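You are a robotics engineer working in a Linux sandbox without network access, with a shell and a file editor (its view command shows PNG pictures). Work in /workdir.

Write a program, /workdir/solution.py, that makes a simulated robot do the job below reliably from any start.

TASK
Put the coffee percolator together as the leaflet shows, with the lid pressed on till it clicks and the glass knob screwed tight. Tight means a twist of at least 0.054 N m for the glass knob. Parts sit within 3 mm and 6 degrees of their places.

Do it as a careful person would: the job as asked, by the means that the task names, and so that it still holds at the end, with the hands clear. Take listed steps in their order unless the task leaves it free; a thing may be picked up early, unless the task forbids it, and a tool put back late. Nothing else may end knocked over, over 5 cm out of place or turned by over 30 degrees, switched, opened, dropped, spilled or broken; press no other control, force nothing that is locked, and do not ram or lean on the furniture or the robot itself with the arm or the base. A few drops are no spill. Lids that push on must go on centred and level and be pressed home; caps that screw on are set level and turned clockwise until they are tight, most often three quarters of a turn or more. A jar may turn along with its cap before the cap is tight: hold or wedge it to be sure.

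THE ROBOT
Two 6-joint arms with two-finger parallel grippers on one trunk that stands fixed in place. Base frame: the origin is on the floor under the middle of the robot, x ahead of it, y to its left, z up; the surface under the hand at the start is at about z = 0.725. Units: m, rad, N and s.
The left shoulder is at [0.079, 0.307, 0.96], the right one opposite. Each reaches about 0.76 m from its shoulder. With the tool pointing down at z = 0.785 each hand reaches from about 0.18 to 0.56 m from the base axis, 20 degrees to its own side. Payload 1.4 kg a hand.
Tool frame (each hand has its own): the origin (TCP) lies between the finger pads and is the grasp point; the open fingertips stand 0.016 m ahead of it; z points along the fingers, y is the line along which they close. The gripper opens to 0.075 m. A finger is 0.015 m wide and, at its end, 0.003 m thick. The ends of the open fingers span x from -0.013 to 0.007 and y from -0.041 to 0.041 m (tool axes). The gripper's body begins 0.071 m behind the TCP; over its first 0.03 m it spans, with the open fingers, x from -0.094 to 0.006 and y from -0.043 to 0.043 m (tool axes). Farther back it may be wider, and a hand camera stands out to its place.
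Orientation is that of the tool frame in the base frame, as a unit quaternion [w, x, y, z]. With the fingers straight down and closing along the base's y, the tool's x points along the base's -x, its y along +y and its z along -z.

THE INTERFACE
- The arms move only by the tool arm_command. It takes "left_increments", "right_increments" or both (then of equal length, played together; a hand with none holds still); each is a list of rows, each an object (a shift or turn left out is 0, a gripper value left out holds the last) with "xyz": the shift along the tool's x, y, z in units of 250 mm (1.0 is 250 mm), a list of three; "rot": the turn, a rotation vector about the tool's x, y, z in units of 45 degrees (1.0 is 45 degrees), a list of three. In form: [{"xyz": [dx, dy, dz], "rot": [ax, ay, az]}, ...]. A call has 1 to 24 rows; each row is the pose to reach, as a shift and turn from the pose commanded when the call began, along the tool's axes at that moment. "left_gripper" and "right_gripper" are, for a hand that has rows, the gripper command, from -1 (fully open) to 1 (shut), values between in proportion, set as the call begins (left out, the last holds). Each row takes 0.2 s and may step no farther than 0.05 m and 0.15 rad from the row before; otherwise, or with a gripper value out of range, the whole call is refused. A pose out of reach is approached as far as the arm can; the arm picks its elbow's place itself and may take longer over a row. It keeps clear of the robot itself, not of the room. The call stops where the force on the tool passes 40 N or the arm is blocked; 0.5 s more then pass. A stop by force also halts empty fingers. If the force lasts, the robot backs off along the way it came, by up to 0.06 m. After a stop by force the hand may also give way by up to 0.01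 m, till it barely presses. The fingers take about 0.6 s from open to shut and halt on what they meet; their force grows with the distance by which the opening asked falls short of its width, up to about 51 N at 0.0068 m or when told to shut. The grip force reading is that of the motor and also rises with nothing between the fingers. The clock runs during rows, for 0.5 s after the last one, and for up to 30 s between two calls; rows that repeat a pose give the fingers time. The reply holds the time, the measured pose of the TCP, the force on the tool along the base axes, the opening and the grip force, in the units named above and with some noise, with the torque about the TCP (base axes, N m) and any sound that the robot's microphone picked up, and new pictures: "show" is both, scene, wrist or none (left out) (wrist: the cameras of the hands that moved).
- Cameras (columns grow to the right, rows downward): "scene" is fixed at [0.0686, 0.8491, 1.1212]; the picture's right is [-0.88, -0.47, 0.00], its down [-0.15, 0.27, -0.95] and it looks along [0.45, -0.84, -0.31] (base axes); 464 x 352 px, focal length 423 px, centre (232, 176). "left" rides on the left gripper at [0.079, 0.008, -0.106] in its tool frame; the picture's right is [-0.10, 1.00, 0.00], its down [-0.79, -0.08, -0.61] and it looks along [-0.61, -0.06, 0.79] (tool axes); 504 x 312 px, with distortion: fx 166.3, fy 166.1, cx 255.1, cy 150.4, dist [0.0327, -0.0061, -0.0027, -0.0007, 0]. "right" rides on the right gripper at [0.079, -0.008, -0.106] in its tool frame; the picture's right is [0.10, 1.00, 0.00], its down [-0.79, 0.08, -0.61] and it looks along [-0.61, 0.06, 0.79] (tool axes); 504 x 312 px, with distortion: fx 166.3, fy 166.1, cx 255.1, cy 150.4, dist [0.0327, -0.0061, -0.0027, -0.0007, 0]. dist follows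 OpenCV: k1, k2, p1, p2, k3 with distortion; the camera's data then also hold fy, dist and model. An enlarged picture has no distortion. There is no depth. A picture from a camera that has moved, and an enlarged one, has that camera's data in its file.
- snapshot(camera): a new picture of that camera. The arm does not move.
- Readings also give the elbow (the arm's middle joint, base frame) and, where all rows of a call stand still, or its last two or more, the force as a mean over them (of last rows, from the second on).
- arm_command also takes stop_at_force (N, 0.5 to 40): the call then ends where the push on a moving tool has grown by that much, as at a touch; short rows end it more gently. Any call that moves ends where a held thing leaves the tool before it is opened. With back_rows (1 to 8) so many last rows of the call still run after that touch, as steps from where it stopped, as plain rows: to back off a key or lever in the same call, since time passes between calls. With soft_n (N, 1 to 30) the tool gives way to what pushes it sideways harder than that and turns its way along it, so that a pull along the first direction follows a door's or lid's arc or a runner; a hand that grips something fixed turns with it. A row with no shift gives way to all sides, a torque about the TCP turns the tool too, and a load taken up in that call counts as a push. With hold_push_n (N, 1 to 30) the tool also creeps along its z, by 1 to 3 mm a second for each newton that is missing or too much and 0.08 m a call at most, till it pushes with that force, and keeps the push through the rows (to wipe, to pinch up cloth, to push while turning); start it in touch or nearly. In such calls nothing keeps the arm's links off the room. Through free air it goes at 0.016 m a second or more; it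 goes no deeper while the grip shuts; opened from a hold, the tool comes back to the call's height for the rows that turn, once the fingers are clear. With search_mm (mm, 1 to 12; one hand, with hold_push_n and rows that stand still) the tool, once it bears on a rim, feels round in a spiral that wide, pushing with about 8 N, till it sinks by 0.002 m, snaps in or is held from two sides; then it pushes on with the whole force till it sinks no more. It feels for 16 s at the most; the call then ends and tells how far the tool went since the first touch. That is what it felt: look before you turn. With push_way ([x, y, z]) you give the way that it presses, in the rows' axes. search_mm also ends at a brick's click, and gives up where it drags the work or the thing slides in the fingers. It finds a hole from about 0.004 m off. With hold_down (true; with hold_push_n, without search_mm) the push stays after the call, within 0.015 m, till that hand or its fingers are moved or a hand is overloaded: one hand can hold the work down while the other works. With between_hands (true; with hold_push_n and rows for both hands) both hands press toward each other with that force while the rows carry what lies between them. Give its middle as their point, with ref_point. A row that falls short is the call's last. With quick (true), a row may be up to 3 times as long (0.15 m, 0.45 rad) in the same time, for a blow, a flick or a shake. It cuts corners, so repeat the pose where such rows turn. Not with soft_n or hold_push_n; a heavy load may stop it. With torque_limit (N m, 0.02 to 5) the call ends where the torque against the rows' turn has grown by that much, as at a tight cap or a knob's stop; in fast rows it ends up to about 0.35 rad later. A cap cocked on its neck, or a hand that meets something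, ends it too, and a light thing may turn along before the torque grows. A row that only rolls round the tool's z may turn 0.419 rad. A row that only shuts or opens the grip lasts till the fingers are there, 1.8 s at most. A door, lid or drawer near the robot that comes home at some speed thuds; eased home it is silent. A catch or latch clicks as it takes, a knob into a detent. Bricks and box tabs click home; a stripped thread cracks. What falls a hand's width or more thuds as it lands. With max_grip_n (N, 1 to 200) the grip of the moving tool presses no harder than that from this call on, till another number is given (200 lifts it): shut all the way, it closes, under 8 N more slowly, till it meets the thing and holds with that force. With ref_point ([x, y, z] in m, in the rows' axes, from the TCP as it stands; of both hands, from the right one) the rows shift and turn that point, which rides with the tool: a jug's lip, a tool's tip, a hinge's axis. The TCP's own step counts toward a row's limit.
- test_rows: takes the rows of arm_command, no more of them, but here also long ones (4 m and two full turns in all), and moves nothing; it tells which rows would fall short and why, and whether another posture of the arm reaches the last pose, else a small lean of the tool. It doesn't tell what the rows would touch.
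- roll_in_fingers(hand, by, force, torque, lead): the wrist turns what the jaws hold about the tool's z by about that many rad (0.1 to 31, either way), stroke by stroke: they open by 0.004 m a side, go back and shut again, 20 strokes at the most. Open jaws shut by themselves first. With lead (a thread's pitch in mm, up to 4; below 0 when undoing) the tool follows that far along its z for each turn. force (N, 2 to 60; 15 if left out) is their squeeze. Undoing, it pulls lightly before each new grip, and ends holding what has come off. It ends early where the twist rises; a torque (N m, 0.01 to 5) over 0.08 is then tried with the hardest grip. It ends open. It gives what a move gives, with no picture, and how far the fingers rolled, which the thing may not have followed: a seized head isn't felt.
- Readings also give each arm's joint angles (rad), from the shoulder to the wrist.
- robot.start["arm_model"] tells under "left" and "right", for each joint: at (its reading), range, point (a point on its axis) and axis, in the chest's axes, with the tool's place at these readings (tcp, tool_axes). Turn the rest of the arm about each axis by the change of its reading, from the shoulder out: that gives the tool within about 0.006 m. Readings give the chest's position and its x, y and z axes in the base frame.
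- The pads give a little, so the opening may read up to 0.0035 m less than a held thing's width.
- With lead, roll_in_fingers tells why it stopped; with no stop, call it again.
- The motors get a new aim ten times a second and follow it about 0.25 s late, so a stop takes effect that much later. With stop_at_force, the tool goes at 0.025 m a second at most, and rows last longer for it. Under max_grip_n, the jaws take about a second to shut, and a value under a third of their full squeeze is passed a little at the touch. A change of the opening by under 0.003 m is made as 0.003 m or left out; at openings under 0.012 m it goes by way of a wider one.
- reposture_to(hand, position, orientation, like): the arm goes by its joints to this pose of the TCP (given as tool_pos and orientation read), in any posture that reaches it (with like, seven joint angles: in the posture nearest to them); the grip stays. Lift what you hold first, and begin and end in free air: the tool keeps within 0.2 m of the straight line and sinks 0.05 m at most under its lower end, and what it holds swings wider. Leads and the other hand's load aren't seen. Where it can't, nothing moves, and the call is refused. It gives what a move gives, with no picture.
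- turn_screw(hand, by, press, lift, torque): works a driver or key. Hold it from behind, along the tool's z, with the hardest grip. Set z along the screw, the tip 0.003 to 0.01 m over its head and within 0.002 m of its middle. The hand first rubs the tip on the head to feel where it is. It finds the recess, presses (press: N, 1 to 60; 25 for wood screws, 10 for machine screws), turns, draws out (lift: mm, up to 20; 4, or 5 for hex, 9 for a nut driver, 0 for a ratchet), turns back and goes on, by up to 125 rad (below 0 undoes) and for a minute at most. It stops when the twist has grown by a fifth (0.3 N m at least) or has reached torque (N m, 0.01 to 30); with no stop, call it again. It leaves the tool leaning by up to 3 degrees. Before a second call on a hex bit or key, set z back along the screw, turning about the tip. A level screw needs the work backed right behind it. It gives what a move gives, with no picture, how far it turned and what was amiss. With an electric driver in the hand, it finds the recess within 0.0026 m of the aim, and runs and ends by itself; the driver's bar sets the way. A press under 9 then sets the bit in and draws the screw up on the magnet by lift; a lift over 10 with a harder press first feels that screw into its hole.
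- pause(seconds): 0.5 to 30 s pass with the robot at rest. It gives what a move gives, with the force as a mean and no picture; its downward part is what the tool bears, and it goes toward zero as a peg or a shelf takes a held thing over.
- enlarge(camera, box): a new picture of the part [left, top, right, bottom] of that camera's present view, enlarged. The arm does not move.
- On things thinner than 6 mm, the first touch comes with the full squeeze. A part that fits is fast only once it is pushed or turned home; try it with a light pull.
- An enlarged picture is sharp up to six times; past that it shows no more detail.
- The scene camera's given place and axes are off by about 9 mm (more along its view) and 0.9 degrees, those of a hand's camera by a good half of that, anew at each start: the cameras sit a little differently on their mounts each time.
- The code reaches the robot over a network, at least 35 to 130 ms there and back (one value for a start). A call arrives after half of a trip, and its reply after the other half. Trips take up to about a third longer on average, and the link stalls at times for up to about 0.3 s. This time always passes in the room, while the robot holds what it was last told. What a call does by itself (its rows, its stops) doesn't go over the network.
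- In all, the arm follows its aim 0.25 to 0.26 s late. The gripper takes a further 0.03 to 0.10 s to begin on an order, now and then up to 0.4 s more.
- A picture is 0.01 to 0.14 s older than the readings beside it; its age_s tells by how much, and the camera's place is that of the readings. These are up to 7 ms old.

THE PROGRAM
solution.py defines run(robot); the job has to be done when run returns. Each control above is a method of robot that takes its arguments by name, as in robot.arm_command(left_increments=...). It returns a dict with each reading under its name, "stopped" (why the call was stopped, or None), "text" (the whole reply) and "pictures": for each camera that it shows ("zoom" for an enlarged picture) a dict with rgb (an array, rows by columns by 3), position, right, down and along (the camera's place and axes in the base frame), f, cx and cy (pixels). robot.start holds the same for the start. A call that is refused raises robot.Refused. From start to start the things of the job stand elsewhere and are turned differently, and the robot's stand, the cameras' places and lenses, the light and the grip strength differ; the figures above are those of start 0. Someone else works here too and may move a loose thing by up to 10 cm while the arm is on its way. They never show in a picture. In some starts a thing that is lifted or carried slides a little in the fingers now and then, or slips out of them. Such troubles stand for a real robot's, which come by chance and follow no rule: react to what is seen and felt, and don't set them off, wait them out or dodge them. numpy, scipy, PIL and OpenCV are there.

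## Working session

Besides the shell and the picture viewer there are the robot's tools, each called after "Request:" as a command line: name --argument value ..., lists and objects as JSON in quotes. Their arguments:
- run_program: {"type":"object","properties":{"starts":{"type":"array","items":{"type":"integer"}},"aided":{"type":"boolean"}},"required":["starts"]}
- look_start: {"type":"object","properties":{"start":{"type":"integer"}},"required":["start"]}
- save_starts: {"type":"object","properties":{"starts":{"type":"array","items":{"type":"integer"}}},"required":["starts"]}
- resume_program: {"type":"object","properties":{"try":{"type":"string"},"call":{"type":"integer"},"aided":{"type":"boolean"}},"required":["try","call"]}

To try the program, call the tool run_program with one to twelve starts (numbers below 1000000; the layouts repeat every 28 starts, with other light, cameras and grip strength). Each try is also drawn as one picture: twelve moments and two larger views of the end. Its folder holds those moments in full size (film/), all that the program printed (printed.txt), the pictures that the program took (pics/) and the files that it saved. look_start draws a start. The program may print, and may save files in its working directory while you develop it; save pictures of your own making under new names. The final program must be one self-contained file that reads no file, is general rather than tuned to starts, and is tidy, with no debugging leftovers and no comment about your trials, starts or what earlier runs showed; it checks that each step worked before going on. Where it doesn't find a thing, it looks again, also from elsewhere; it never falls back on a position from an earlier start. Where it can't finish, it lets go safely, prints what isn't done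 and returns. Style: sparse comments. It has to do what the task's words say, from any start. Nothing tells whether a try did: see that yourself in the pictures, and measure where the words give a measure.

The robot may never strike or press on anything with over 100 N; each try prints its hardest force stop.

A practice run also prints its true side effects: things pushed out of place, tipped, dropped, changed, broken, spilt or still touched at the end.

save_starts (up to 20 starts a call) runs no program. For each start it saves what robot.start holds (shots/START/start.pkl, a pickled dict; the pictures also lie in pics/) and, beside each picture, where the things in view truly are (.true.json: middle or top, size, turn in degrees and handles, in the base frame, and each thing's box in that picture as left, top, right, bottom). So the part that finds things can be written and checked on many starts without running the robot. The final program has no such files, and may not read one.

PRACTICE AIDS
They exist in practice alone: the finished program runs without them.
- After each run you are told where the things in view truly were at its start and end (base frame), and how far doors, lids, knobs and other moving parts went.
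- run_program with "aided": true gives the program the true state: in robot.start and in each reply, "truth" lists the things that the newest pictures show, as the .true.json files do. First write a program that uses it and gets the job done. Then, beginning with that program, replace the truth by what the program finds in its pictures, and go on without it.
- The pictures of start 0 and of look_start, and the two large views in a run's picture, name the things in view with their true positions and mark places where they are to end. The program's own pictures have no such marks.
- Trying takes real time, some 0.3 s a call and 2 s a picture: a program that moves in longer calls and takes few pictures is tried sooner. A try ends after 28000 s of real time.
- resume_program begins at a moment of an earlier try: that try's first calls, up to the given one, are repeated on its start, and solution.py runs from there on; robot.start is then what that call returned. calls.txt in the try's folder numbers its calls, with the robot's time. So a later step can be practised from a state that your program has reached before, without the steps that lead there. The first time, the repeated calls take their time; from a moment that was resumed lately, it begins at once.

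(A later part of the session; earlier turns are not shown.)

```bash
cd /workdir; cat src/a_base.py src/b_view.py src/c1_fit.py
```

```text
"""Assemble a coffee percolator: stem, spring, basket, filter disc, spreader plate, lid, knob."""
from collections import namedtuple
from copy import copy

import cv2
import numpy as np
from scipy.linalg import block_diag
from scipy.spatial.transform import Rotation

cv2.setNumThreads(1)
MM = 1e-3
TABLE = 0.725
BOARD = TABLE + 8 * MM
UP = np.array([0.0, 0.0, 1.0])
HANDS = ("left", "right")
TIP = np.array([0.0, 0.0, 0.016])

Pose = namedtuple("Pose", "p R")
STILL = Pose(np.zeros(3), np.eye(3))


class Trouble(Exception):
    """A step did not work."""


# ---------------------------------------------------------------- geometry

def norm(v):
    return np.linalg.norm(v, axis=-1)


def unit(v):
    return v / np.maximum(norm(v), 1e-12)[..., None]


def turn(rotvec):
    return Rotation.from_rotvec(rotvec).as_matrix()


def rotvec(R):
    return Rotation.from_matrix(R).as_rotvec()


def angle(a, b):
    return np.degrees(np.arctan2(norm(np.cross(a, b)), np.sum(a * b, -1)))


def swing(a, b):
    """The least rotation that takes direction a to direction b."""
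    side = np.cross(a, b)
    return turn((unit(side) if norm(side) > 1e-9 else np.array([1.0, 0, 0])) * np.radians(angle(a, b)))


def level(way):
    return np.stack([np.cos(way), np.sin(way), 0 * way], -1)


def compose(a, b):
    return Pose(a.p + b.p @ a.R.T, a.R @ b.R)


def invert(a):
    return Pose(-a.p @ a.R, a.R.T)


def shifted(a, by):
    return Pose(a.p + by, a.R)


def about(point, spin):
    """The motion that turns things about this point."""
    return Pose(point - turn(spin) @ point, turn(spin))


def tool_axes(way, pitch, roll=0.0):
    """Fingers down, leaning by pitch (degrees) toward this way (rad)."""
    return (turn(np.multiply.outer(way, UP)) @ turn(np.multiply.outer(np.radians(180 - pitch), [0, 1, 0]))
            @ turn(UP * np.radians(roll)))


def combinations(*values):
    return [v.ravel() for v in np.meshgrid(*values, indexing="ij")]


# ---------------------------------------------------------------- kinematics

SHOULDER = {"left": np.array([0.06, 0.3, 0.96]), "right": np.array([0.06, -0.3, 0.96])}
OFFSET, UPPER, FORE, CRANK, WRIST = 0.02, 0.264, 0.2522, 0.2402, 0.074
HAND = np.array([0.0443, 0.0, 0.1662])
LOW = np.array([-1.7, -1.2, 0.55, -1.536, 0.1, -2.059])
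HIGH = np.array([1.7, 2.059, 2.8, 1.536, 3.04, 2.059])


def heading(hand, p):
    return np.arctan2(p[1] - SHOULDER[hand][1], p[0] - SHOULDER[hand][0])


def forward(hand, q):
    out, side = np.array([np.cos(q[0]), np.sin(q[0]), 0]), np.array([-np.sin(q[0]), np.cos(q[0]), 0])
    upper, fore, wrist = (out * np.sin(t) + UP * np.cos(t) for t in (q[1], q[1] + q[2] - CRANK, q[1] + q[2] + q[3]))
    z = wrist * np.sin(q[4]) - side * np.cos(q[4])
    x = np.cross(side, wrist)
    x = x * np.cos(q[5]) + np.cross(z, x) * np.sin(q[5])
    R = np.stack([x, np.cross(z, x), z], 1)
    return Pose(SHOULDER[hand] + OFFSET * out + UPPER * upper + FORE * fore + WRIST * wrist + R @ HAND, R)


def inverse(hand, pose):
    """Joint angles for one pose or a stack of poses; out of reach, the elbow comes out straight."""
    p, R = pose
    w, z = p - R @ HAND - SHOULDER[hand], R[..., 2]
    yaw = np.arctan2(w[..., 1], w[..., 0])
    out = np.stack([np.cos(yaw), np.sin(yaw), 0 * yaw], -1)
    side = np.cross(UP, out)
    t = np.arctan2(np.sum(z * out, -1), z[..., 2]) % (2 * np.pi)
    r, h = np.sum(w * out, -1) - OFFSET - WRIST * np.sin(t), w[..., 2] - WRIST * np.cos(t)
    bend = np.arccos(np.clip((r * r + h * h - UPPER ** 2 - FORE ** 2) / (2 * UPPER * FORE), -1, 1))
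    lift = np.arctan2(r, h) - np.arctan2(FORE * np.sin(bend), UPPER + FORE * np.cos(bend))
    x = unit(np.cross(side, z))
    roll = np.arctan2(np.sum(np.cross(x, R[..., 0]) * z, -1), np.sum(x * R[..., 0], -1))
    across = np.arccos(np.clip(-np.sum(z * side, -1), -1, 1))
    return np.stack([yaw, lift, bend + CRANK, t - lift - bend - CRANK, across, roll], -1)


def joint_margin(q):
    return np.minimum(q - LOW, HIGH - q).min(-1)


def sag(q):
    """Lever arms of the hand's weight about the three pitch joints."""
    wrist = 0.12 * np.sin(q[..., 1] + q[..., 2] + q[..., 3])
    elbow = wrist + FORE * np.sin(q[..., 1] + q[..., 2] - CRANK)
    return np.stack([0 * wrist, elbow + UPPER * np.sin(q[..., 1]), elbow, wrist, 0 * wrist, 0 * wrist], -1)


class Calibration:
    """How one arm and its camera truly lie: joint offsets, sag, the camera's turn and shift on its mount."""
    MEAN = np.r_[np.zeros(6), 0.04, 0.025, 0.06, np.zeros(6)]
    SPREAD = np.r_[0.02, 0.015, 0.015, 0.04, 0.03, 0.03, [0.015] * 3, [0.006] * 3, [0.005] * 3]

    def __init__(self, hand, mount):
        self.hand, self.given_mount, self.values = hand, mount, self.MEAN.copy()
        self.local = STILL  # what is left over near the present place of work

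    def error(self, q):
        return self.values[:6] + np.r_[0, self.values[6:9], 0, 0] * sag(q)

    def true(self, read):
        q = inverse(self.hand, read)
        rest = compose(invert(forward(self.hand, q)), read)
        return compose(self.local, compose(forward(self.hand, q + self.error(q)), rest))

    def joints(self, true):
        q = inverse(self.hand, compose(invert(self.local), true))
        return q - self.error(q - self.error(q))

    def mount(self):
        """The camera in the tool frame; its turn is taken about the fingertips, which it sees."""
        R = turn(self.values[9:12])
        return compose(Pose(self.values[12:] + TIP - R @ TIP, R), self.given_mount)


# ---------------------------------------------------------------- pictures

def camera_pose(picture):
    u, _, v = np.linalg.svd(np.stack([picture[k] for k in ("right", "down", "along")], 1))
    return Pose(np.array(picture["position"], float), u @ v)


def log_tones(rgb):
    return np.log(rgb.astype(np.float32) + 20)


class View:
    """A hand camera's picture, placed by the arm's calibration."""

    def __init__(self, picture, calibration, gap):
        self.rgb, self.calibration, self.gap = picture["rgb"], calibration, gap
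        self.f = np.array([picture["f"], picture.get("fy", picture["f"])])
        self.centre = np.array([picture["cx"], picture["cy"]]) - 0.5
        self.dist = picture.get("dist")
        self.size = np.array(self.rgb.shape[1::-1])
        self.read = compose(camera_pose(picture), invert(calibration.given_mount))
        self.layers, self.smoothed = log_tones(self.rgb), {}
        self.other_hand = None
        self.place()

    def place(self):
        self.tool = self.calibration.true(self.read)
        self.p, self.R = compose(self.tool, self.calibration.mount())

    def move(self, motion):
        self.tool = compose(motion, self.tool)
        self.p, self.R = compose(motion, Pose(self.p, self.R))

    def project(self, points):
        c = (points - self.p) @ self.R
        xy = np.clip(c[..., :2] / np.maximum(c[..., 2:], 1e-4), -2.2, 2.2)
        if self.dist is not None:
            k1, k2, p1, p2, _ = self.dist
            x, y = xy[..., 0], xy[..., 1]
            r = x * x + y * y
            g = 1 + k1 * r + k2 * r * r
            xy = np.stack([x * g + 2 * p1 * x * y + p2 * (r + 2 * x * x),
                           y * g + p1 * (r + 2 * y * y) + 2 * p2 * x * y], -1)
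        return xy * self.f + self.centre

    def contains(self, uv, margin=2):
        return ((uv >= margin) & (uv < self.size - 1 - margin)).all(-1)

    def pixel(self, point):
        """The width that one pixel covers at this point."""
        return (point - self.p) @ self.R[:, 2] / self.f[0]

    def tones(self, sigma):
        sigma = round(sigma, 1)
        if sigma not in self.smoothed:
            self.smoothed = dict(list(self.smoothed.items())[-4:])
            self.smoothed[sigma] = cv2.GaussianBlur(self.layers, (0, 0), sigma)
        return self.smoothed[sigma]

    def with_texture(self, size):
        """This view with one more layer, in which a pattern finer than size (px) shows as a solid."""
        view, grey = copy(self), self.layers.mean(2)
        disc = cv2.getStructuringElement(cv2.MORPH_ELLIPSE, (int(np.clip(size, 2, 60)) | 1,) * 2)
        contrast = cv2.morphologyEx(grey, cv2.MORPH_CLOSE, disc) - cv2.morphologyEx(grey, cv2.MORPH_OPEN, disc)
        view.layers, view.smoothed = np.dstack([self.layers, np.clip(contrast, 0.2, 0.8)]), {}
        return view

    def unblocked(self):
        """A mask of the pixels that the hand does not cover."""
        mask = np.full(self.rgb.shape[:2], 255, np.uint8)
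        for piece in hand_pieces(self.gap):
            uv = self.project(self.tool.p + piece @ self.tool.R.T)
            cv2.fillConvexPoly(mask, cv2.convexHull(uv.astype(np.int32)), 0)
        return cv2.erode(mask, np.ones((9, 9), np.uint8), borderValue=0)


def sample(image, uv, mode=cv2.INTER_LINEAR):
    uv = uv.astype(np.float32)
    return cv2.remap(image, uv[..., 0], uv[..., 1], mode)


# Sections through a finger: place along the tool's z, far edge, near edge, thickness.
FINGER = MM * np.array([[16, -8, 6, 3], [-14, -37, 6, 8], [-40, -62, 7, 17], [-60, -96, 7, 23], [-71, -96, 7, 23]])


def hand_pieces(gap):
    """The fingers and the gripper's body as convex pieces in the tool frame."""
    pieces = [np.array([[x, side * (gap / 2 + y), z] for z, far, near, thick in FINGER[k:k + 2]
                        for x in (far, near) for y in (0, thick)])
              for side in (-1, 1) for k in range(len(FINGER) - 1)]
    return pieces + [np.array([[x, y, z] for x in (-0.094, 0.008) for y in (-0.05, 0.05) for z in (-0.068, -0.13)])]


class Map:
    """A level grid onto which pictures are laid."""

    def __init__(self, low, high, step):
        self.low, self.step = np.array(low), step
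        self.xy = np.stack(np.meshgrid(*(np.arange(a, b, step) for a, b in zip(low, high)), indexing="ij"), -1)

    def points(self, z):
        return np.dstack([self.xy, np.full(self.xy.shape[:2], z)])

    def lay(self, view, z):
        uv = view.project(self.points(z))
        return sample(view.rgb, uv, cv2.INTER_CUBIC), sample(view.unblocked(), uv, cv2.INTER_NEAREST) > 0

    def mosaic(self, views):
        """The median of the views' tones at the height of the boards, and where there is any."""
        layers = []
        for view in views:
            rgb, seen = self.lay(view, BOARD)
            seen &= norm(self.points(BOARD) - view.p) < 0.55
            layers.append(np.where(seen[..., None], log_tones(rgb), np.inf))
        layers = np.sort(layers, 0)
        count = np.isfinite(layers).sum(0, keepdims=True)
        tones = sum(np.take_along_axis(layers, np.maximum(k, 0), 0)[0] for k in ((count - 1) // 2, count // 2)) / 2
        return np.where(count[0] > 0, tones, 3).astype(np.float32), count[0, ..., 0] > 0

    def pick(self, layer, points):
        cell = np.clip((points[..., :2] - self.low) / self.step + 0.5, 0, np.array(layer.shape[:2]) - 1).astype(int)
        return layer[cell[..., 0], cell[..., 1]]

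    def place(self, columns_rows):
        return self.low + np.asarray(columns_rows)[..., ::-1] * self.step


# ---------------------------------------------------------------- calibration from the table's texture

def table_features(view):
    grid = Map(view.p[:2] - [0.25, 0.45], view.p[:2] + [0.5, 0.45], 1.2 * MM)
    rgb, seen = grid.lay(view, TABLE)
    seen &= norm(grid.points(TABLE) - view.p) < 0.6
    grey = cv2.cvtColor(rgb, cv2.COLOR_RGB2GRAY)
    grey = cv2.convertScaleAbs(grey, alpha=120 / max(np.median(grey[seen]), 10))
    keys, marks = cv2.SIFT_create(900, contrastThreshold=0.008, edgeThreshold=15).detectAndCompute(
        grey, cv2.erode(seen.astype(np.uint8), np.ones((9, 9), np.uint8)))
    if len(keys) < 12:
        return None
    xy = grid.place([k.pt for k in keys])
    return xy, unit((np.c_[xy, np.full(len(xy), TABLE)] - view.p) @ view.R), marks


def match_features(a, b):
    pairs = np.array([(m.queryIdx, m.trainIdx) for m, n in cv2.BFMatcher().knnMatch(a[2], b[2], k=2)
                      if m.distance < 0.8 * n.distance and norm(a[0][m.queryIdx] - b[0][m.trainIdx]) < 0.08])
    if len(pairs) < 12:
        return []
    _, good = cv2.findHomography(a[0][pairs[:, 0]], b[0][pairs[:, 1]], cv2.RANSAC, 3 * MM)
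    if good is None or good.sum() < 12:
        return []
    pairs = pairs[good[:, 0] > 0]
    return [(a[1][i], b[1][j]) for i, j in pairs[::len(pairs) // 50 + 1]]


def calibrate(views, calibrations):
    """Set the arms' errors so that all pictures agree on the table top. Returns the misfit that is left."""
    features = [table_features(v) for v in views]
    matches = [(i, j, a, b) for i in range(len(views)) for j in range(i) if features[i] and features[j]
               for a, b in match_features(features[i], features[j])]
    if len(matches) < 200:
        return np.inf
    first, second, ray_a, ray_b = (np.array(column) for column in zip(*matches))
    mean, spread = np.array([c.values for c in calibrations]), np.tile(Calibration.SPREAD, (len(calibrations), 1))
    spread[:, 9:] = [0.003] * 3 + [0.2 * MM] * 3

    def misfit(x):
        for c, values in zip(calibrations, mean + spread * x.reshape(mean.shape)):
            c.values = values
        for v in views:
            v.place()
        p, R = np.array([v.p for v in views]), np.array([v.R for v in views])
        spots, ranges = [], 0
        for index, ray in ((first, ray_a), (second, ray_b)):
            d = np.einsum("nij,nj->ni", R[index], ray)
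            t = (TABLE - p[index, 2]) / d[:, 2]
            spots.append((p[index] + d * t[:, None])[:, :2])
            ranges = ranges + t
        slip = (spots[0] - spots[1]) * (0.7 / ranges)[:, None] / MM
        # A feature above the table slips along this way only, so the two ways are weighed apart.
        way = unit((p[first, :2] - spots[0]) / (p[first, 2:] - TABLE) - (p[second, :2] - spots[0]) / (p[second, 2:] - TABLE))
        return np.r_[np.sum(slip * way, 1), slip[:, 0] * way[:, 1] - slip[:, 1] * way[:, 0]]

    x = np.zeros(mean.size)
    for k in range(14):
        r = misfit(x)
        if k % 4 == 0:
            J = np.stack([(misfit(x + 0.01 * e) - r) / 0.01 for e in np.eye(len(x))], 1)
        w = 0.03 / (1 + (r / max(0.7, 20 * 0.65 ** k)) ** 2)
        x -= np.linalg.solve(J.T @ (J * w[:, None]) + np.eye(len(x)), J.T @ (w * r) + x)
    return np.median(np.abs(misfit(x))) * MM


# ---------------------------------------------------------------- fitting round parts to edges

class Shape:
    """A solid of revolution (mm): its section, the circles that show as edges, the walls that show in outline."""
    GRAIN = 0.25 * MM
    PAD = 160

    def __init__(self, name, section, circles=(), walls=(), grips=(), blur=0.0, texture=0.0, clear=False, underside=()):
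        self.name, self.blur, self.texture, self.clear = name, blur * MM, texture * MM, clear
        self.underside = MM * np.array(underside or circles)
        self.section, self.circles, self.walls, self.grips = (np.array(v, float) * MM for v in (section, circles, walls, grips))
        self.radius, self.height = self.section.max(0)
        air = np.ones((int(self.height / self.GRAIN) + 2 * self.PAD, int(self.radius / self.GRAIN) + self.PAD), np.uint8)
        cv2.fillPoly(air, [np.round(self.section / self.GRAIN + [0, self.PAD]).astype(np.int32)], 0)
        self.field = cv2.distanceTransform(air, cv2.DIST_L2, 5) * self.GRAIN

    def distance(self, local):
        """How far these points are from the solid: 0 inside, and too little beyond 40 mm."""
        r, z = np.hypot(local[..., 0], local[..., 1]) / self.GRAIN + 0.5, local[..., 2] / self.GRAIN + self.PAD + 0.5
        row, column = np.clip(z, 0, len(self.field) - 1), np.minimum(r, self.field.shape[1] - 1)
        return self.field[row.astype(int), column.astype(int)] + 0.7 * self.GRAIN * np.hypot(z - row, r - column)

    def edges(self, eye):
        """Points, tangents and outward nudges of all edges as seen from this point, in the shape's frame."""
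        points, tangents, nudges = [], [], []
        for r, z in self.circles if eye[2] > 0 else self.underside:
            a = np.linspace(0, 2 * np.pi, int(12 + 1500 * r), endpoint=False)
            points.append(r * level(a) + z * UP)
            tangents.append(level(a + np.pi / 2))
            nudges.append(np.zeros((len(a), 3)))
        for r0, z0, r1, z1 in self.walls:
            c = (r0 + (r1 - r0) * (eye[2] - z0) / (z1 - z0)) / max(norm(eye[:2]), 1e-6)
            for side in (-1, 1) if abs(c) < 0.95 else ():
                out = level(np.arctan2(eye[1], eye[0]) + side * np.arccos(c))
                foot, top = r0 * out + z0 * UP, r1 * out + z1 * UP
                n = int(np.clip(norm(top - foot) / (2.5 * MM), 4, 24))
                points.append(foot + (top - foot) * ((np.arange(n) + 0.5) / n)[:, None])
                tangents.append(np.tile(unit(top - foot), (n, 1)))
                nudges.append(np.tile(0.5 * MM * out, (n, 1)))
        return np.vstack(points), np.vstack(tangents), np.vstack(nudges)


class Body:
    """A shape at a place: p is the middle of its foot."""

    def __init__(self, shape, p, axis=UP, score=0.0):
        self.shape, self.p, self.axis, self.score = shape, np.array(p, float), unit(np.array(axis, float)), score
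        self.R = swing(UP, self.axis)

    def at(self, height):
        return self.p + height * self.axis

    @property
    def middle(self):
        return self.at(self.shape.height / 2)

    @property
    def top(self):
        return self.at(self.shape.height)

    @property
    def tilt(self):
        return angle(self.axis, UP)

    @property
    def lying(self):
        return 45 < self.tilt < 135

    @property
    def lowest(self):
        r, z = self.shape.section.T
        return self.p[2] + (z * self.axis[2] - r * norm(self.axis[:2])).min()

    def moved(self, motion):
        return Body(self.shape, motion.p + motion.R @ self.p, motion.R @ self.axis, self.score)

    def shifted(self, by):
        return Body(self.shape, self.p + by, self.axis, self.score)

    def set_on(self, z):
        return self.shifted((z - self.lowest) * UP)

    def distance(self, points):
        return self.shape.distance((points - self.p) @ self.R)

    def hull(self):
        ring = level(np.linspace(0, 2 * np.pi, 16, endpoint=False))
        return self.p + np.vstack([r * ring + z * UP for r, z in self.shape.section]) @ self.R.T

    def outline(self, view, others=()):
        """The edge points that this view can show, with their tangents."""
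        points, tangents, nudges = (v @ self.R.T for v in self.shape.edges((view.p - self.p) @ self.R))
        points = points + self.p
        rays = (points + nudges)[:, None] + unit(view.p - points)[:, None] * np.arange(MM, 0.11, 0.6 * MM)[:, None]
        blocked = np.zeros(len(points), bool)
        for tool, gap in filter(None, [(view.tool, view.gap), view.other_hand]):
            blocked |= in_fingers((rays[:, ::3] - tool.p) @ tool.R, gap, 1.2 * MM).any(1)
        for body in (*others, self):
            if not body.shape.clear:
                blocked |= (body.distance(rays) == 0).sum(1) > 1
        return points[~blocked], tangents[~blocked]


def in_fingers(local, gap, room):
    x, y, z = local[..., 0], np.abs(local[..., 1]) - gap / 2, local[..., 2]
    far, near, thick = (np.interp(-z, -FINGER[:, 0], FINGER[:, k]) for k in (1, 2, 3))
    return (z < FINGER[0, 0] + room) & (x > far - room) & (x < near + room) & (y > -room) & (y < thick + room)


def normals(view, points, tangents):
    uv = view.project(points)
    along = unit(view.project(points + 1e-4 * tangents) - uv)
    return uv, along[:, ::-1] * [1, -1]


def directions(tones, sigma):
    """Edge directions as doubled angles, with a strength that levels off."""
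    gx, gy = (cv2.Sobel(tones, cv2.CV_32F, dx, 1 - dx, scale=sigma / 8) for dx in (1, 0))
    xx, yy, xy = (gx * gx).mean(2), (gy * gy).mean(2), (gx * gy).mean(2)
    return np.dstack([xx - yy, 2 * xy]) / (xx + yy + 0.03 ** 2)[..., None]


def edge_field(view, sigma):
    return directions(view.tones(sigma), sigma)


def sweep(view, field, points, tangents, shifts):
    """How well the outline lies on edges after each shift."""
    keep = slice(None, None, len(points) // 130 + 1)
    points, tangents = points[keep], tangents[keep]
    n = normals(view, points, tangents)[1]
    doubled = np.c_[n[:, 0] ** 2 - n[:, 1] ** 2, 2 * n[:, 0] * n[:, 1]]
    uv = view.project(points + shifts[:, None])
    return (sample(field, uv) * doubled).sum(2).mean(1)


def find_edges(view, points, tangents, reach, sigma):
    """For each point: its normal, the offset (px) to the best edge along it, and that edge's strength."""
    uv, n = normals(view, points, tangents)
    step = sigma / 2
    s = np.arange(-int(reach / step) - 3, int(reach / step) + 4) * step
    tones = view.tones(0.8 * sigma)
    strip = sum(sample(tones, (uv + n[:, ::-1] * [t, -t] * sigma)[:, None] + n[:, None] * s[:, None]) for t in (-2, 0, 2)) / 3
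    slope = np.sqrt(((strip[:, 2:] - strip[:, :-2]) ** 2).mean(2))
    before, here, after = slope[:, :-2], slope[:, 1:-1], slope[:, 2:]
    strength = here ** 2 / (here ** 2 + 0.03 ** 2) * ((here >= before) & (here > after))
    s = s[2:-2]
    k = np.arange(len(uv)), (strength * here ** 0.2 * np.exp(-(s / reach) ** 2)).argmax(1)
    bend = np.minimum(2 * (before[k] - 2 * here[k] + after[k]), -1e-9)
    offset = s[k[1]] + step * np.clip((before[k] - after[k]) / bend, -0.5, 0.5)
    return uv, n, offset, strength[k] * view.contains(uv, 3)


# How far a guess may be off: in a plane and out of it, each as a shift (m) and a tilt (degrees).
Doubt = namedtuple("Doubt", "shift tilt off_shift off_tilt normal", defaults=(90, UP))


def refine(body, views, doubt, reach=2 * MM, others=(), prior=None):
    """Pull a body onto the edges in the views."""
    prior = prior or body
    pivot = body.shape.height / 2
    for width in reach * np.array([1, 0.7, 0.45, 0.3, 0.15, 0, 0]):
        data, found, total = [], 0.0, 0
        for view in views:
            points, tangents = body.outline(view, others)
            pixel = view.pixel(body.middle)
            if len(points) < 8 or pixel <= 0:
                continue
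            fine = max(1.0, body.shape.blur / pixel)
            span = max(width / pixel, 2.2 * fine)
            uv, n, offset, strength = find_edges(view, points, tangents, span, max(1.0, span / 5))
            motions = [*np.eye(3), *(np.cross(e, points - body.at(pivot)) for e in body.R.T[:2])]
            J = np.stack([((view.project(points + 1e-5 * m) - uv) * n).sum(1) / 1e-5 for m in motions], 1)
            data.append((J, offset, strength, span))
            found += (strength * np.exp(-(offset / (1.5 * fine)) ** 2)).sum()
            total += max(view.contains(uv, 3).sum(), 0.6 * len(uv))
        if not data:
            return Body(body.shape, body.p, body.axis)
        across, hinge = np.outer(doubt.normal, doubt.normal), np.cross(doubt.normal, prior.axis) @ body.R[:, :2]
        stiffness = block_diag((np.eye(3) - across) / doubt.shift ** 2 + across / doubt.off_shift ** 2,
                               np.eye(2) / np.radians(doubt.tilt) ** 2 + np.outer(hinge, hinge) / np.radians(doubt.off_tilt) ** 2)
        off = np.r_[body.at(pivot) - prior.at(pivot), np.cross(prior.axis, body.axis) @ body.R[:, :2]]
        x = np.zeros(5)
        for _ in range(4):
            H, g = stiffness, -stiffness @ off
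            for J, offset, strength, span in data:
                w = 0.3 * strength / ((0.3 * span) ** 2 + (offset - J @ x) ** 2)
                H, g = H + J.T @ (J * w[:, None]), g + J.T @ (w * offset)
            x = np.linalg.solve(H, g)
        axis = turn(body.R[:, :2] @ x[3:]) @ body.axis
        body = Body(body.shape, body.at(pivot) + x[:3] - pivot * axis, axis, found / total)
    return body


def peaks(scores, places, apart, count):
    chosen = []
    for k in np.argsort(-scores)[:2000]:
        if not chosen or norm(places[chosen] - places[k]).min() > apart:
            chosen.append(k)
            if len(chosen) == count:
                break
    return chosen


def grid(reach, step):
    axes = [np.arange(-int(r / step), int(r / step) + 1) * step for r in reach]
    return np.stack(np.meshgrid(*axes, indexing="ij"), -1).reshape(-1, 3)


def locate(guesses, views, doubt, others=(), starts=3):
    """The best fit near any of these guesses."""
    if guesses[0].shape.texture:
        views = [v.with_texture(guesses[0].shape.texture / v.pixel(guesses[0].middle)) for v in views]
    reach = 1.5 * np.array([doubt.shift, doubt.shift, doubt.off_shift])
    step = max(reach[0] / 12, 0.8 * MM)
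    shifts = grid(reach / [1, 1, 2], step) * [1, 1, 2] @ swing(UP, doubt.normal).T
    fields = [edge_field(v, np.clip(0.6 * step / v.pixel(guesses[0].middle), 1, 12)) for v in views]
    options = []
    for guess in guesses:
        outlines = [guess.outline(v, others) for v in views]
        scores = sum((sweep(v, f, *o, shifts) for v, f, o in zip(views, fields, outlines) if len(o[0]) > 8), 0 * shifts[:, 0])
        options += [(scores[k], guess, shifts[k]) for k in peaks(scores, shifts, 2.5 * step, starts)]
    options.sort(key=lambda option: -option[0])
    fits = [refine(guess.shifted(shift), views, doubt, max(1.5 * step, guess.shape.radius / 12), others, guess)
            for _, guess, shift in options[:starts + len(guesses) // 4]]
    return max(fits, key=lambda body: body.score)
```

```bash
cd /workdir; cat src/c1b_mount.py src/c2_parts.py src/d_arm.py
```

```text
# ---------------------------------------------------------------- calibration of a camera's mount

# A finger's outline as its camera sees it (mm, y from the pad's face): along the pad, and along the back.
FINGER_OUTLINE = ([(6.7, 0.1, 16), (-4.1, 0.1, 16), (-15.3, 0.1, 4), (-23, 0.1, -8), (-31.9, 0.1, -24)],
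                  [(6.7, 0.1, 16), (6.7, 2.9, 16), (6.7, 5, 4), (6.7, 7.75, -11.25), (6.7, 13.5, -25), (6.7, 18.9, -38)])


def finger_outline(view):
    lines = [(MM * np.array(line) + [0, view.gap / 2, 0]) * [1, side, 1] for line in FINGER_OUTLINE for side in (-1, 1)]
    pieces = [(a, b) for line in lines for a, b in zip(line, line[1:])]
    points = np.vstack([np.linspace(a, b, 9)[1:-1] for a, b in pieces])
    tangents = np.repeat([unit(b - a) for a, b in pieces], 7, 0)
    return view.tool.p + points @ view.tool.R.T, tangents @ view.tool.R.T


def calibrate_mount(views, calibration):
    """Place the camera on the hand so that the fingers show where they are. Returns the share of edges that fit."""
    def place(x):
        calibration.values[9:] = Calibration.SPREAD[9:] * x
        for v in views:
            v.place()

    place(np.zeros(6))
    shifts = grid([15 * MM] * 3, MM)
    scores = sum(sweep(v, edge_field(v, 3), *finger_outline(v), shifts @ v.tool.R.T) for v in views)
    x = np.r_[0, 0, 0, -shifts[scores.argmax()] / Calibration.SPREAD[12:]]
    for reach in (12, 8, 6, 4, 3, 2.5, 2.5):
        place(x)
        edges = [find_edges(v, *finger_outline(v), reach, max(1, reach / 5)) for v in views]
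        uv, n, offset, strength = (np.concatenate(column) for column in zip(*edges))
        J = []
        for e in 0.01 * np.eye(6):
            place(x + e)
            J.append(((np.vstack([v.project(finger_outline(v)[0]) for v in views]) - uv) * n).sum(1) / 0.01)
        J, step = np.array(J).T, np.zeros(6)
        for _ in range(4):
            w = 0.3 * strength / ((0.25 * reach) ** 2 + (offset - J @ step) ** 2)
            step = np.linalg.solve(J.T @ (J * w[:, None]) + np.eye(6), J.T @ (w * offset) - x)
        x += step
    place(x)
    return np.mean(strength * np.exp(-(offset / 1.5) ** 2))


# ---------------------------------------------------------------- the parts
# A grip is its height on the part, the width there, and how far it lies behind the fingertips; the first is best.

POT = Shape("pot", [(0, 0), (52.4, 0), (47.5, 132), (48.1, 132), (48.1, 135), (45.1, 135), (49.5, 5), (0, 5)],
            [(48.1, 135), (45.1, 135), (52.4, 0)], [(52.4, 2, 47.5, 130)])
COVERED = Shape("pot", [(0, 0), (52.4, 0), (47.5, 132), (49.5, 134.3), (49.5, 136.3), (15.9, 148), (15.9, 161), (11.5, 161),
                        (11.5, 146), (0, 146)],
                [(49.5, 136.3), (15.9, 161), (11.5, 161), (15.9, 148), (52.4, 0)], [(52.4, 2, 47.5, 125), (15.9, 149, 15.9, 160)])
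HANDLE = MM * np.array([(66, 121), (79, 118), (88, 104), (87, 85), (87, 67), (86, 50)])
SPOUT = MM * np.array([(-57, 45), (-64, 66), (-70, 88), (-77, 109), (-86, 126)])
STEM = Shape("pump stem", [(0, 0), (24, 0), (24, 1.5), (4.4, 11), (4.4, 58), (8.5, 58), (8.5, 60), (4.4, 60), (4.4, 139),
                           (3.3, 142), (0, 142)],
             [(24.1, 1), (8.5, 59.8), (2.3, 142)], [(4.45, 13, 4.45, 56), (4.45, 62, 4.45, 138)],
             [(126, 9, 10), (85, 9, 5), (110, 9, 3), (42, 9, 7), (1, 48, 7)])
SPRING = Shape("spring", [(5.6, 0), (7.1, 0), (7.1, 16), (5.6, 16)],
               [(7.1, 15), (5.6, 15), (7.1, 0.5)], [(7.1, 1, 7.1, 15)], [(12, 15, 5), (8, 15, 3), (8, 15, 1.5)],
               blur=0.3, texture=4, underside=[(7.1, 1), (5.6, 1), (7.1, 15.5)])
BASKET = Shape("basket", [(5, 0), (31, 0), (33.9, 2.7), (34.9, 38), (35.9, 38), (35.9, 40), (33.2, 40), (32, 3), (7.5, 3),
                          (7.5, 34), (6.6, 37), (5, 37)],
               [(35.9, 40), (33.2, 40), (33.9, 2.7), (6.6, 37), (5, 37)], [(33.9, 4, 34.9, 37)], [(27, 15, 8)])
DISC = Shape("filter disc", [(9.4, 0), (28.4, 0), (28.4, 2.4), (12.3, 2.4), (12.3, 11), (9.4, 11)],
             [(28.4, 1.9), (12.3, 2.4), (12.3, 11), (9.4, 11)], [(12.3, 3, 12.3, 10)], [(8.5, 25, 2), (9.5, 25, 2)])
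PLATE = Shape("spreader plate", [(5.2, 0), (31, 0), (31, 5), (37.4, 5), (37.4, 6.9), (8.9, 6.9), (8.9, 18), (6.5, 18), (5.2, 16.4)],
              [(37.4, 6.9), (8.9, 18), (5.2, 16.4), (8.9, 6.9)], [(8.9, 8, 8.9, 17)], [(14, 18, 3), (15, 18, 3)])
LID = Shape("lid", [(11.5, 18), (42, 6), (42, 0), (44.5, 0), (44.5, 6.3), (49.5, 6.3), (49.5, 8.3), (15.9, 20), (15.9, 33), (11.5, 33)],
            [(49.5, 8.3), (15.9, 33), (11.5, 33), (15.9, 20)], [(15.9, 21, 15.9, 32)], [(28, 32, 4), (29, 32, 4)])
KNOB = Shape("glass knob", [(0, 0), (10, 0), (10, 7), (15.4, 7), (15.3, 20), (11.5, 28), (5, 31), (0, 31)],
             [(10.1, 7), (15.4, 7), (11.5, 27.8)], [(15.4, 8, 15.3, 20), (15.3, 20, 11.5, 27.8)],
             [(17, 31, 5), (15, 31, 5)], blur=0.5, clear=True, underside=[(10.6, 0), (10.6, 7), (15.4, 7), (4.8, 31)])
PARTS = (STEM, SPRING, BASKET, DISC, PLATE, LID, KNOB)
THREADED = (SPRING, BASKET, DISC, PLATE)
SEEN = 0.42  # the least score of a fit that counts as the part
TORQUE = 0.1  # N m, well over the 0.054 that counts as tight

# The height of each part's foot over the pot's foot once it is in place.
SEAT = {STEM: 4 * MM, SPRING: 65 * MM, BASKET: 81 * MM, DISC: 84 * MM, PLATE: 115 * MM, LID: 128 * MM, KNOB: 154 * MM}
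# The same, where the part waits to be measured before it goes in.
STAGE = {STEM: 143 * MM, SPRING: 157 * MM, BASKET: 170 * MM, DISC: 170 * MM, PLATE: 172 * MM, LID: 165 * MM, KNOB: 180 * MM}
# How many degrees off a part may be when it is put down.
SLACK = {SPRING: 15, KNOB: 10}


# ---------------------------------------------------------------- motion

OPEN = 0.075


class Arm:
    """One arm, moved in true poses."""

    def __init__(self, rig, hand):
        self.rig, self.hand = rig, hand
        self.lens = rig.reply["pictures"][hand]
        self.calibration = Calibration(hand, compose(invert(self.read()), camera_pose(self.lens)))
        self.held = None  # a body in the tool frame

    @property
    def other(self):
        return next(arm for arm in self.rig.arms.values() if arm is not self)

    def reading(self, name):
        return self.rig.reply[f"{self.hand}_{name}"]

    def read(self):
        w, x, y, z = self.reading("orientation")
        return Pose(np.array(self.reading("tool_pos"), float), Rotation.from_quat([x, y, z, w]).as_matrix())

    def pose(self):
        return self.calibration.true(self.read())

    def gap(self):
        return self.reading("finger_gap")

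    def load(self):
        return self.held.moved(self.pose())

    def rows(self, path):
        """Rows that lead from the present reading through these joint angles."""
        here = invert(self.read())
        steps = [compose(here, forward(self.hand, q)) for q in path]
        return [{"xyz": (s.p / 0.25).tolist(), "rot": (rotvec(s.R) / (np.pi / 4)).tolist()} for s in steps]

    def command(self, rows, **options):
        return self.rig.call("arm_command", **{f"{self.hand}_increments": rows}, **options)

    def follow(self, path):
        for k in range(0, len(path), 24):
            stopped = self.command(self.rows(path[k:k + 24]))["stopped"]
            if stopped:
                raise Trouble(stopped)

    def joint_path(self, a, b, step=0.03):
        poses = [forward(self.hand, q) for q in np.linspace(a, b, 5)]
        rate = max(max(norm(v.p - u.p) / step, norm(rotvec(u.R.T @ v.R)) / 0.11) for u, v in zip(poses, poses[1:]))
        return list(np.linspace(a, b, int(4 * rate) + 2)[1:])

    def move(self, goal, step=0.015):
        """Go in a straight line."""
        p, R = self.pose()
        spin = rotvec(R.T @ goal.R)
        n = int(max(norm(goal.p - p) / step, norm(spin) / 0.1)) + 1
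        poses = [Pose(p + (goal.p - p) * k / n, R @ turn(spin * k / n)) for k in range(1, n + 1)]
        self.follow([self.calibration.joints(pose) for pose in poses])

    def settle(self, goal, tolerance=0.5 * MM, tries=4, step=0.015):
        for _ in range(tries):
            if norm(self.pose().p - goal.p) < tolerance:
                break
            self.move(goal, step)

    def press(self, force, rows=5, way=-UP):
        reply = self.command([{}] * rows, hold_push_n=force, push_way=(way @ self.pose().R).tolist())
        note('press', force, reply['stopped'], self.pose().p, self.reading('ft_force'), reply.get('heard'))
        return reply

    def grip(self, gap, force=200):
        command = float(np.clip(1 - 2 * gap / OPEN, -1, 1))
        self.command([{}] * 6, **{f"{self.hand}_gripper": command}, max_grip_n=force)

    def view(self, picture):
        view = View(picture, self.calibration, self.gap())
        view.other_hand = self.other.pose(), self.other.gap()
        return view

    def snapshot(self):
        return self.view(self.rig.call("snapshot", camera=self.hand)["pictures"][self.hand])

    def zoom(self, points, room=0.0):
        """An enlarged picture that holds these points, with some room around them."""
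        wide = self.view(self.lens)
        wide.read = self.read()
        wide.place()
        points = np.atleast_2d(points)
        uv, pad = wide.project(points), room / abs(wide.pixel(points.mean(0)))
        low, high = np.clip(uv.min(0) - pad, 0, wide.size), np.clip(uv.max(0) + pad, 0, wide.size)
        half = wide.size / 2 * np.clip(((high - low) / wide.size).max(), 1 / 6, 1)
        middle = np.clip((low + high) / 2, half, wide.size - half)
        box = [int(round(v)) for v in (*(middle - half), *(middle + half))]
        return self.view(self.rig.call("enlarge", camera=self.hand, box=box)["pictures"]["zoom"])

    def correct(self, view, motion):
        """Take up what a picture says about where the hand truly is."""
        self.calibration.local = compose(motion, self.calibration.local)
        view.move(motion)


class Rig:
    """The robot with its latest readings."""

    def __init__(self, robot):
        self.robot, self.reply = robot, robot.start
        self.arms = {hand: Arm(self, hand) for hand in HANDS}

    def call(self, name, **arguments):
        reply = getattr(self.robot, name)(**arguments)
        if "left_tool_pos" in reply:
            self.reply = reply
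        return reply

    def move_both(self, goals):
        for _ in range(4):
            paths = {arm: arm.joint_path(inverse(arm.hand, arm.read()), arm.calibration.joints(goal)) for arm, goal in goals.items()}
            n = max(len(path) for path in paths.values()) + 1
            rows = {f"{arm.hand}_increments": arm.rows((path + path[-1:] * n)[:min(n, 24)]) for arm, path in paths.items()}
            if self.call("arm_command", **rows)["stopped"]:
                raise Trouble("an arm was stopped on its way")
            if n <= 24:
                return


# Where the hands look from: reach, bearing away from the middle (degrees), height, pitch, roll.
SURVEY = [(0.22, 0, 0.95, -8, 0), (0.24, -30, 0.94, 10, 55), (0.36, -20, 0.94, -3, 0), (0.46, -8, 0.95, 16, -35),
          (0.40, 2, 1.00, 12, 0), (0.45, 12, 0.94, 12, 35), (0.35, 16, 0.94, -3, 0), (0.27, 18, 0.95, 20, -55)]
PARK = (0.24, 12, 0.98, 5, 0)


def survey_pose(hand, reach, bearing, height, pitch, roll):
    side = 1 if hand == "left" else -1
    way = np.radians(bearing) * side
    return Pose(SHOULDER[hand] * [1, 1, 0] + reach * level(way) + height * UP, tool_axes(way, pitch, roll * side))
```

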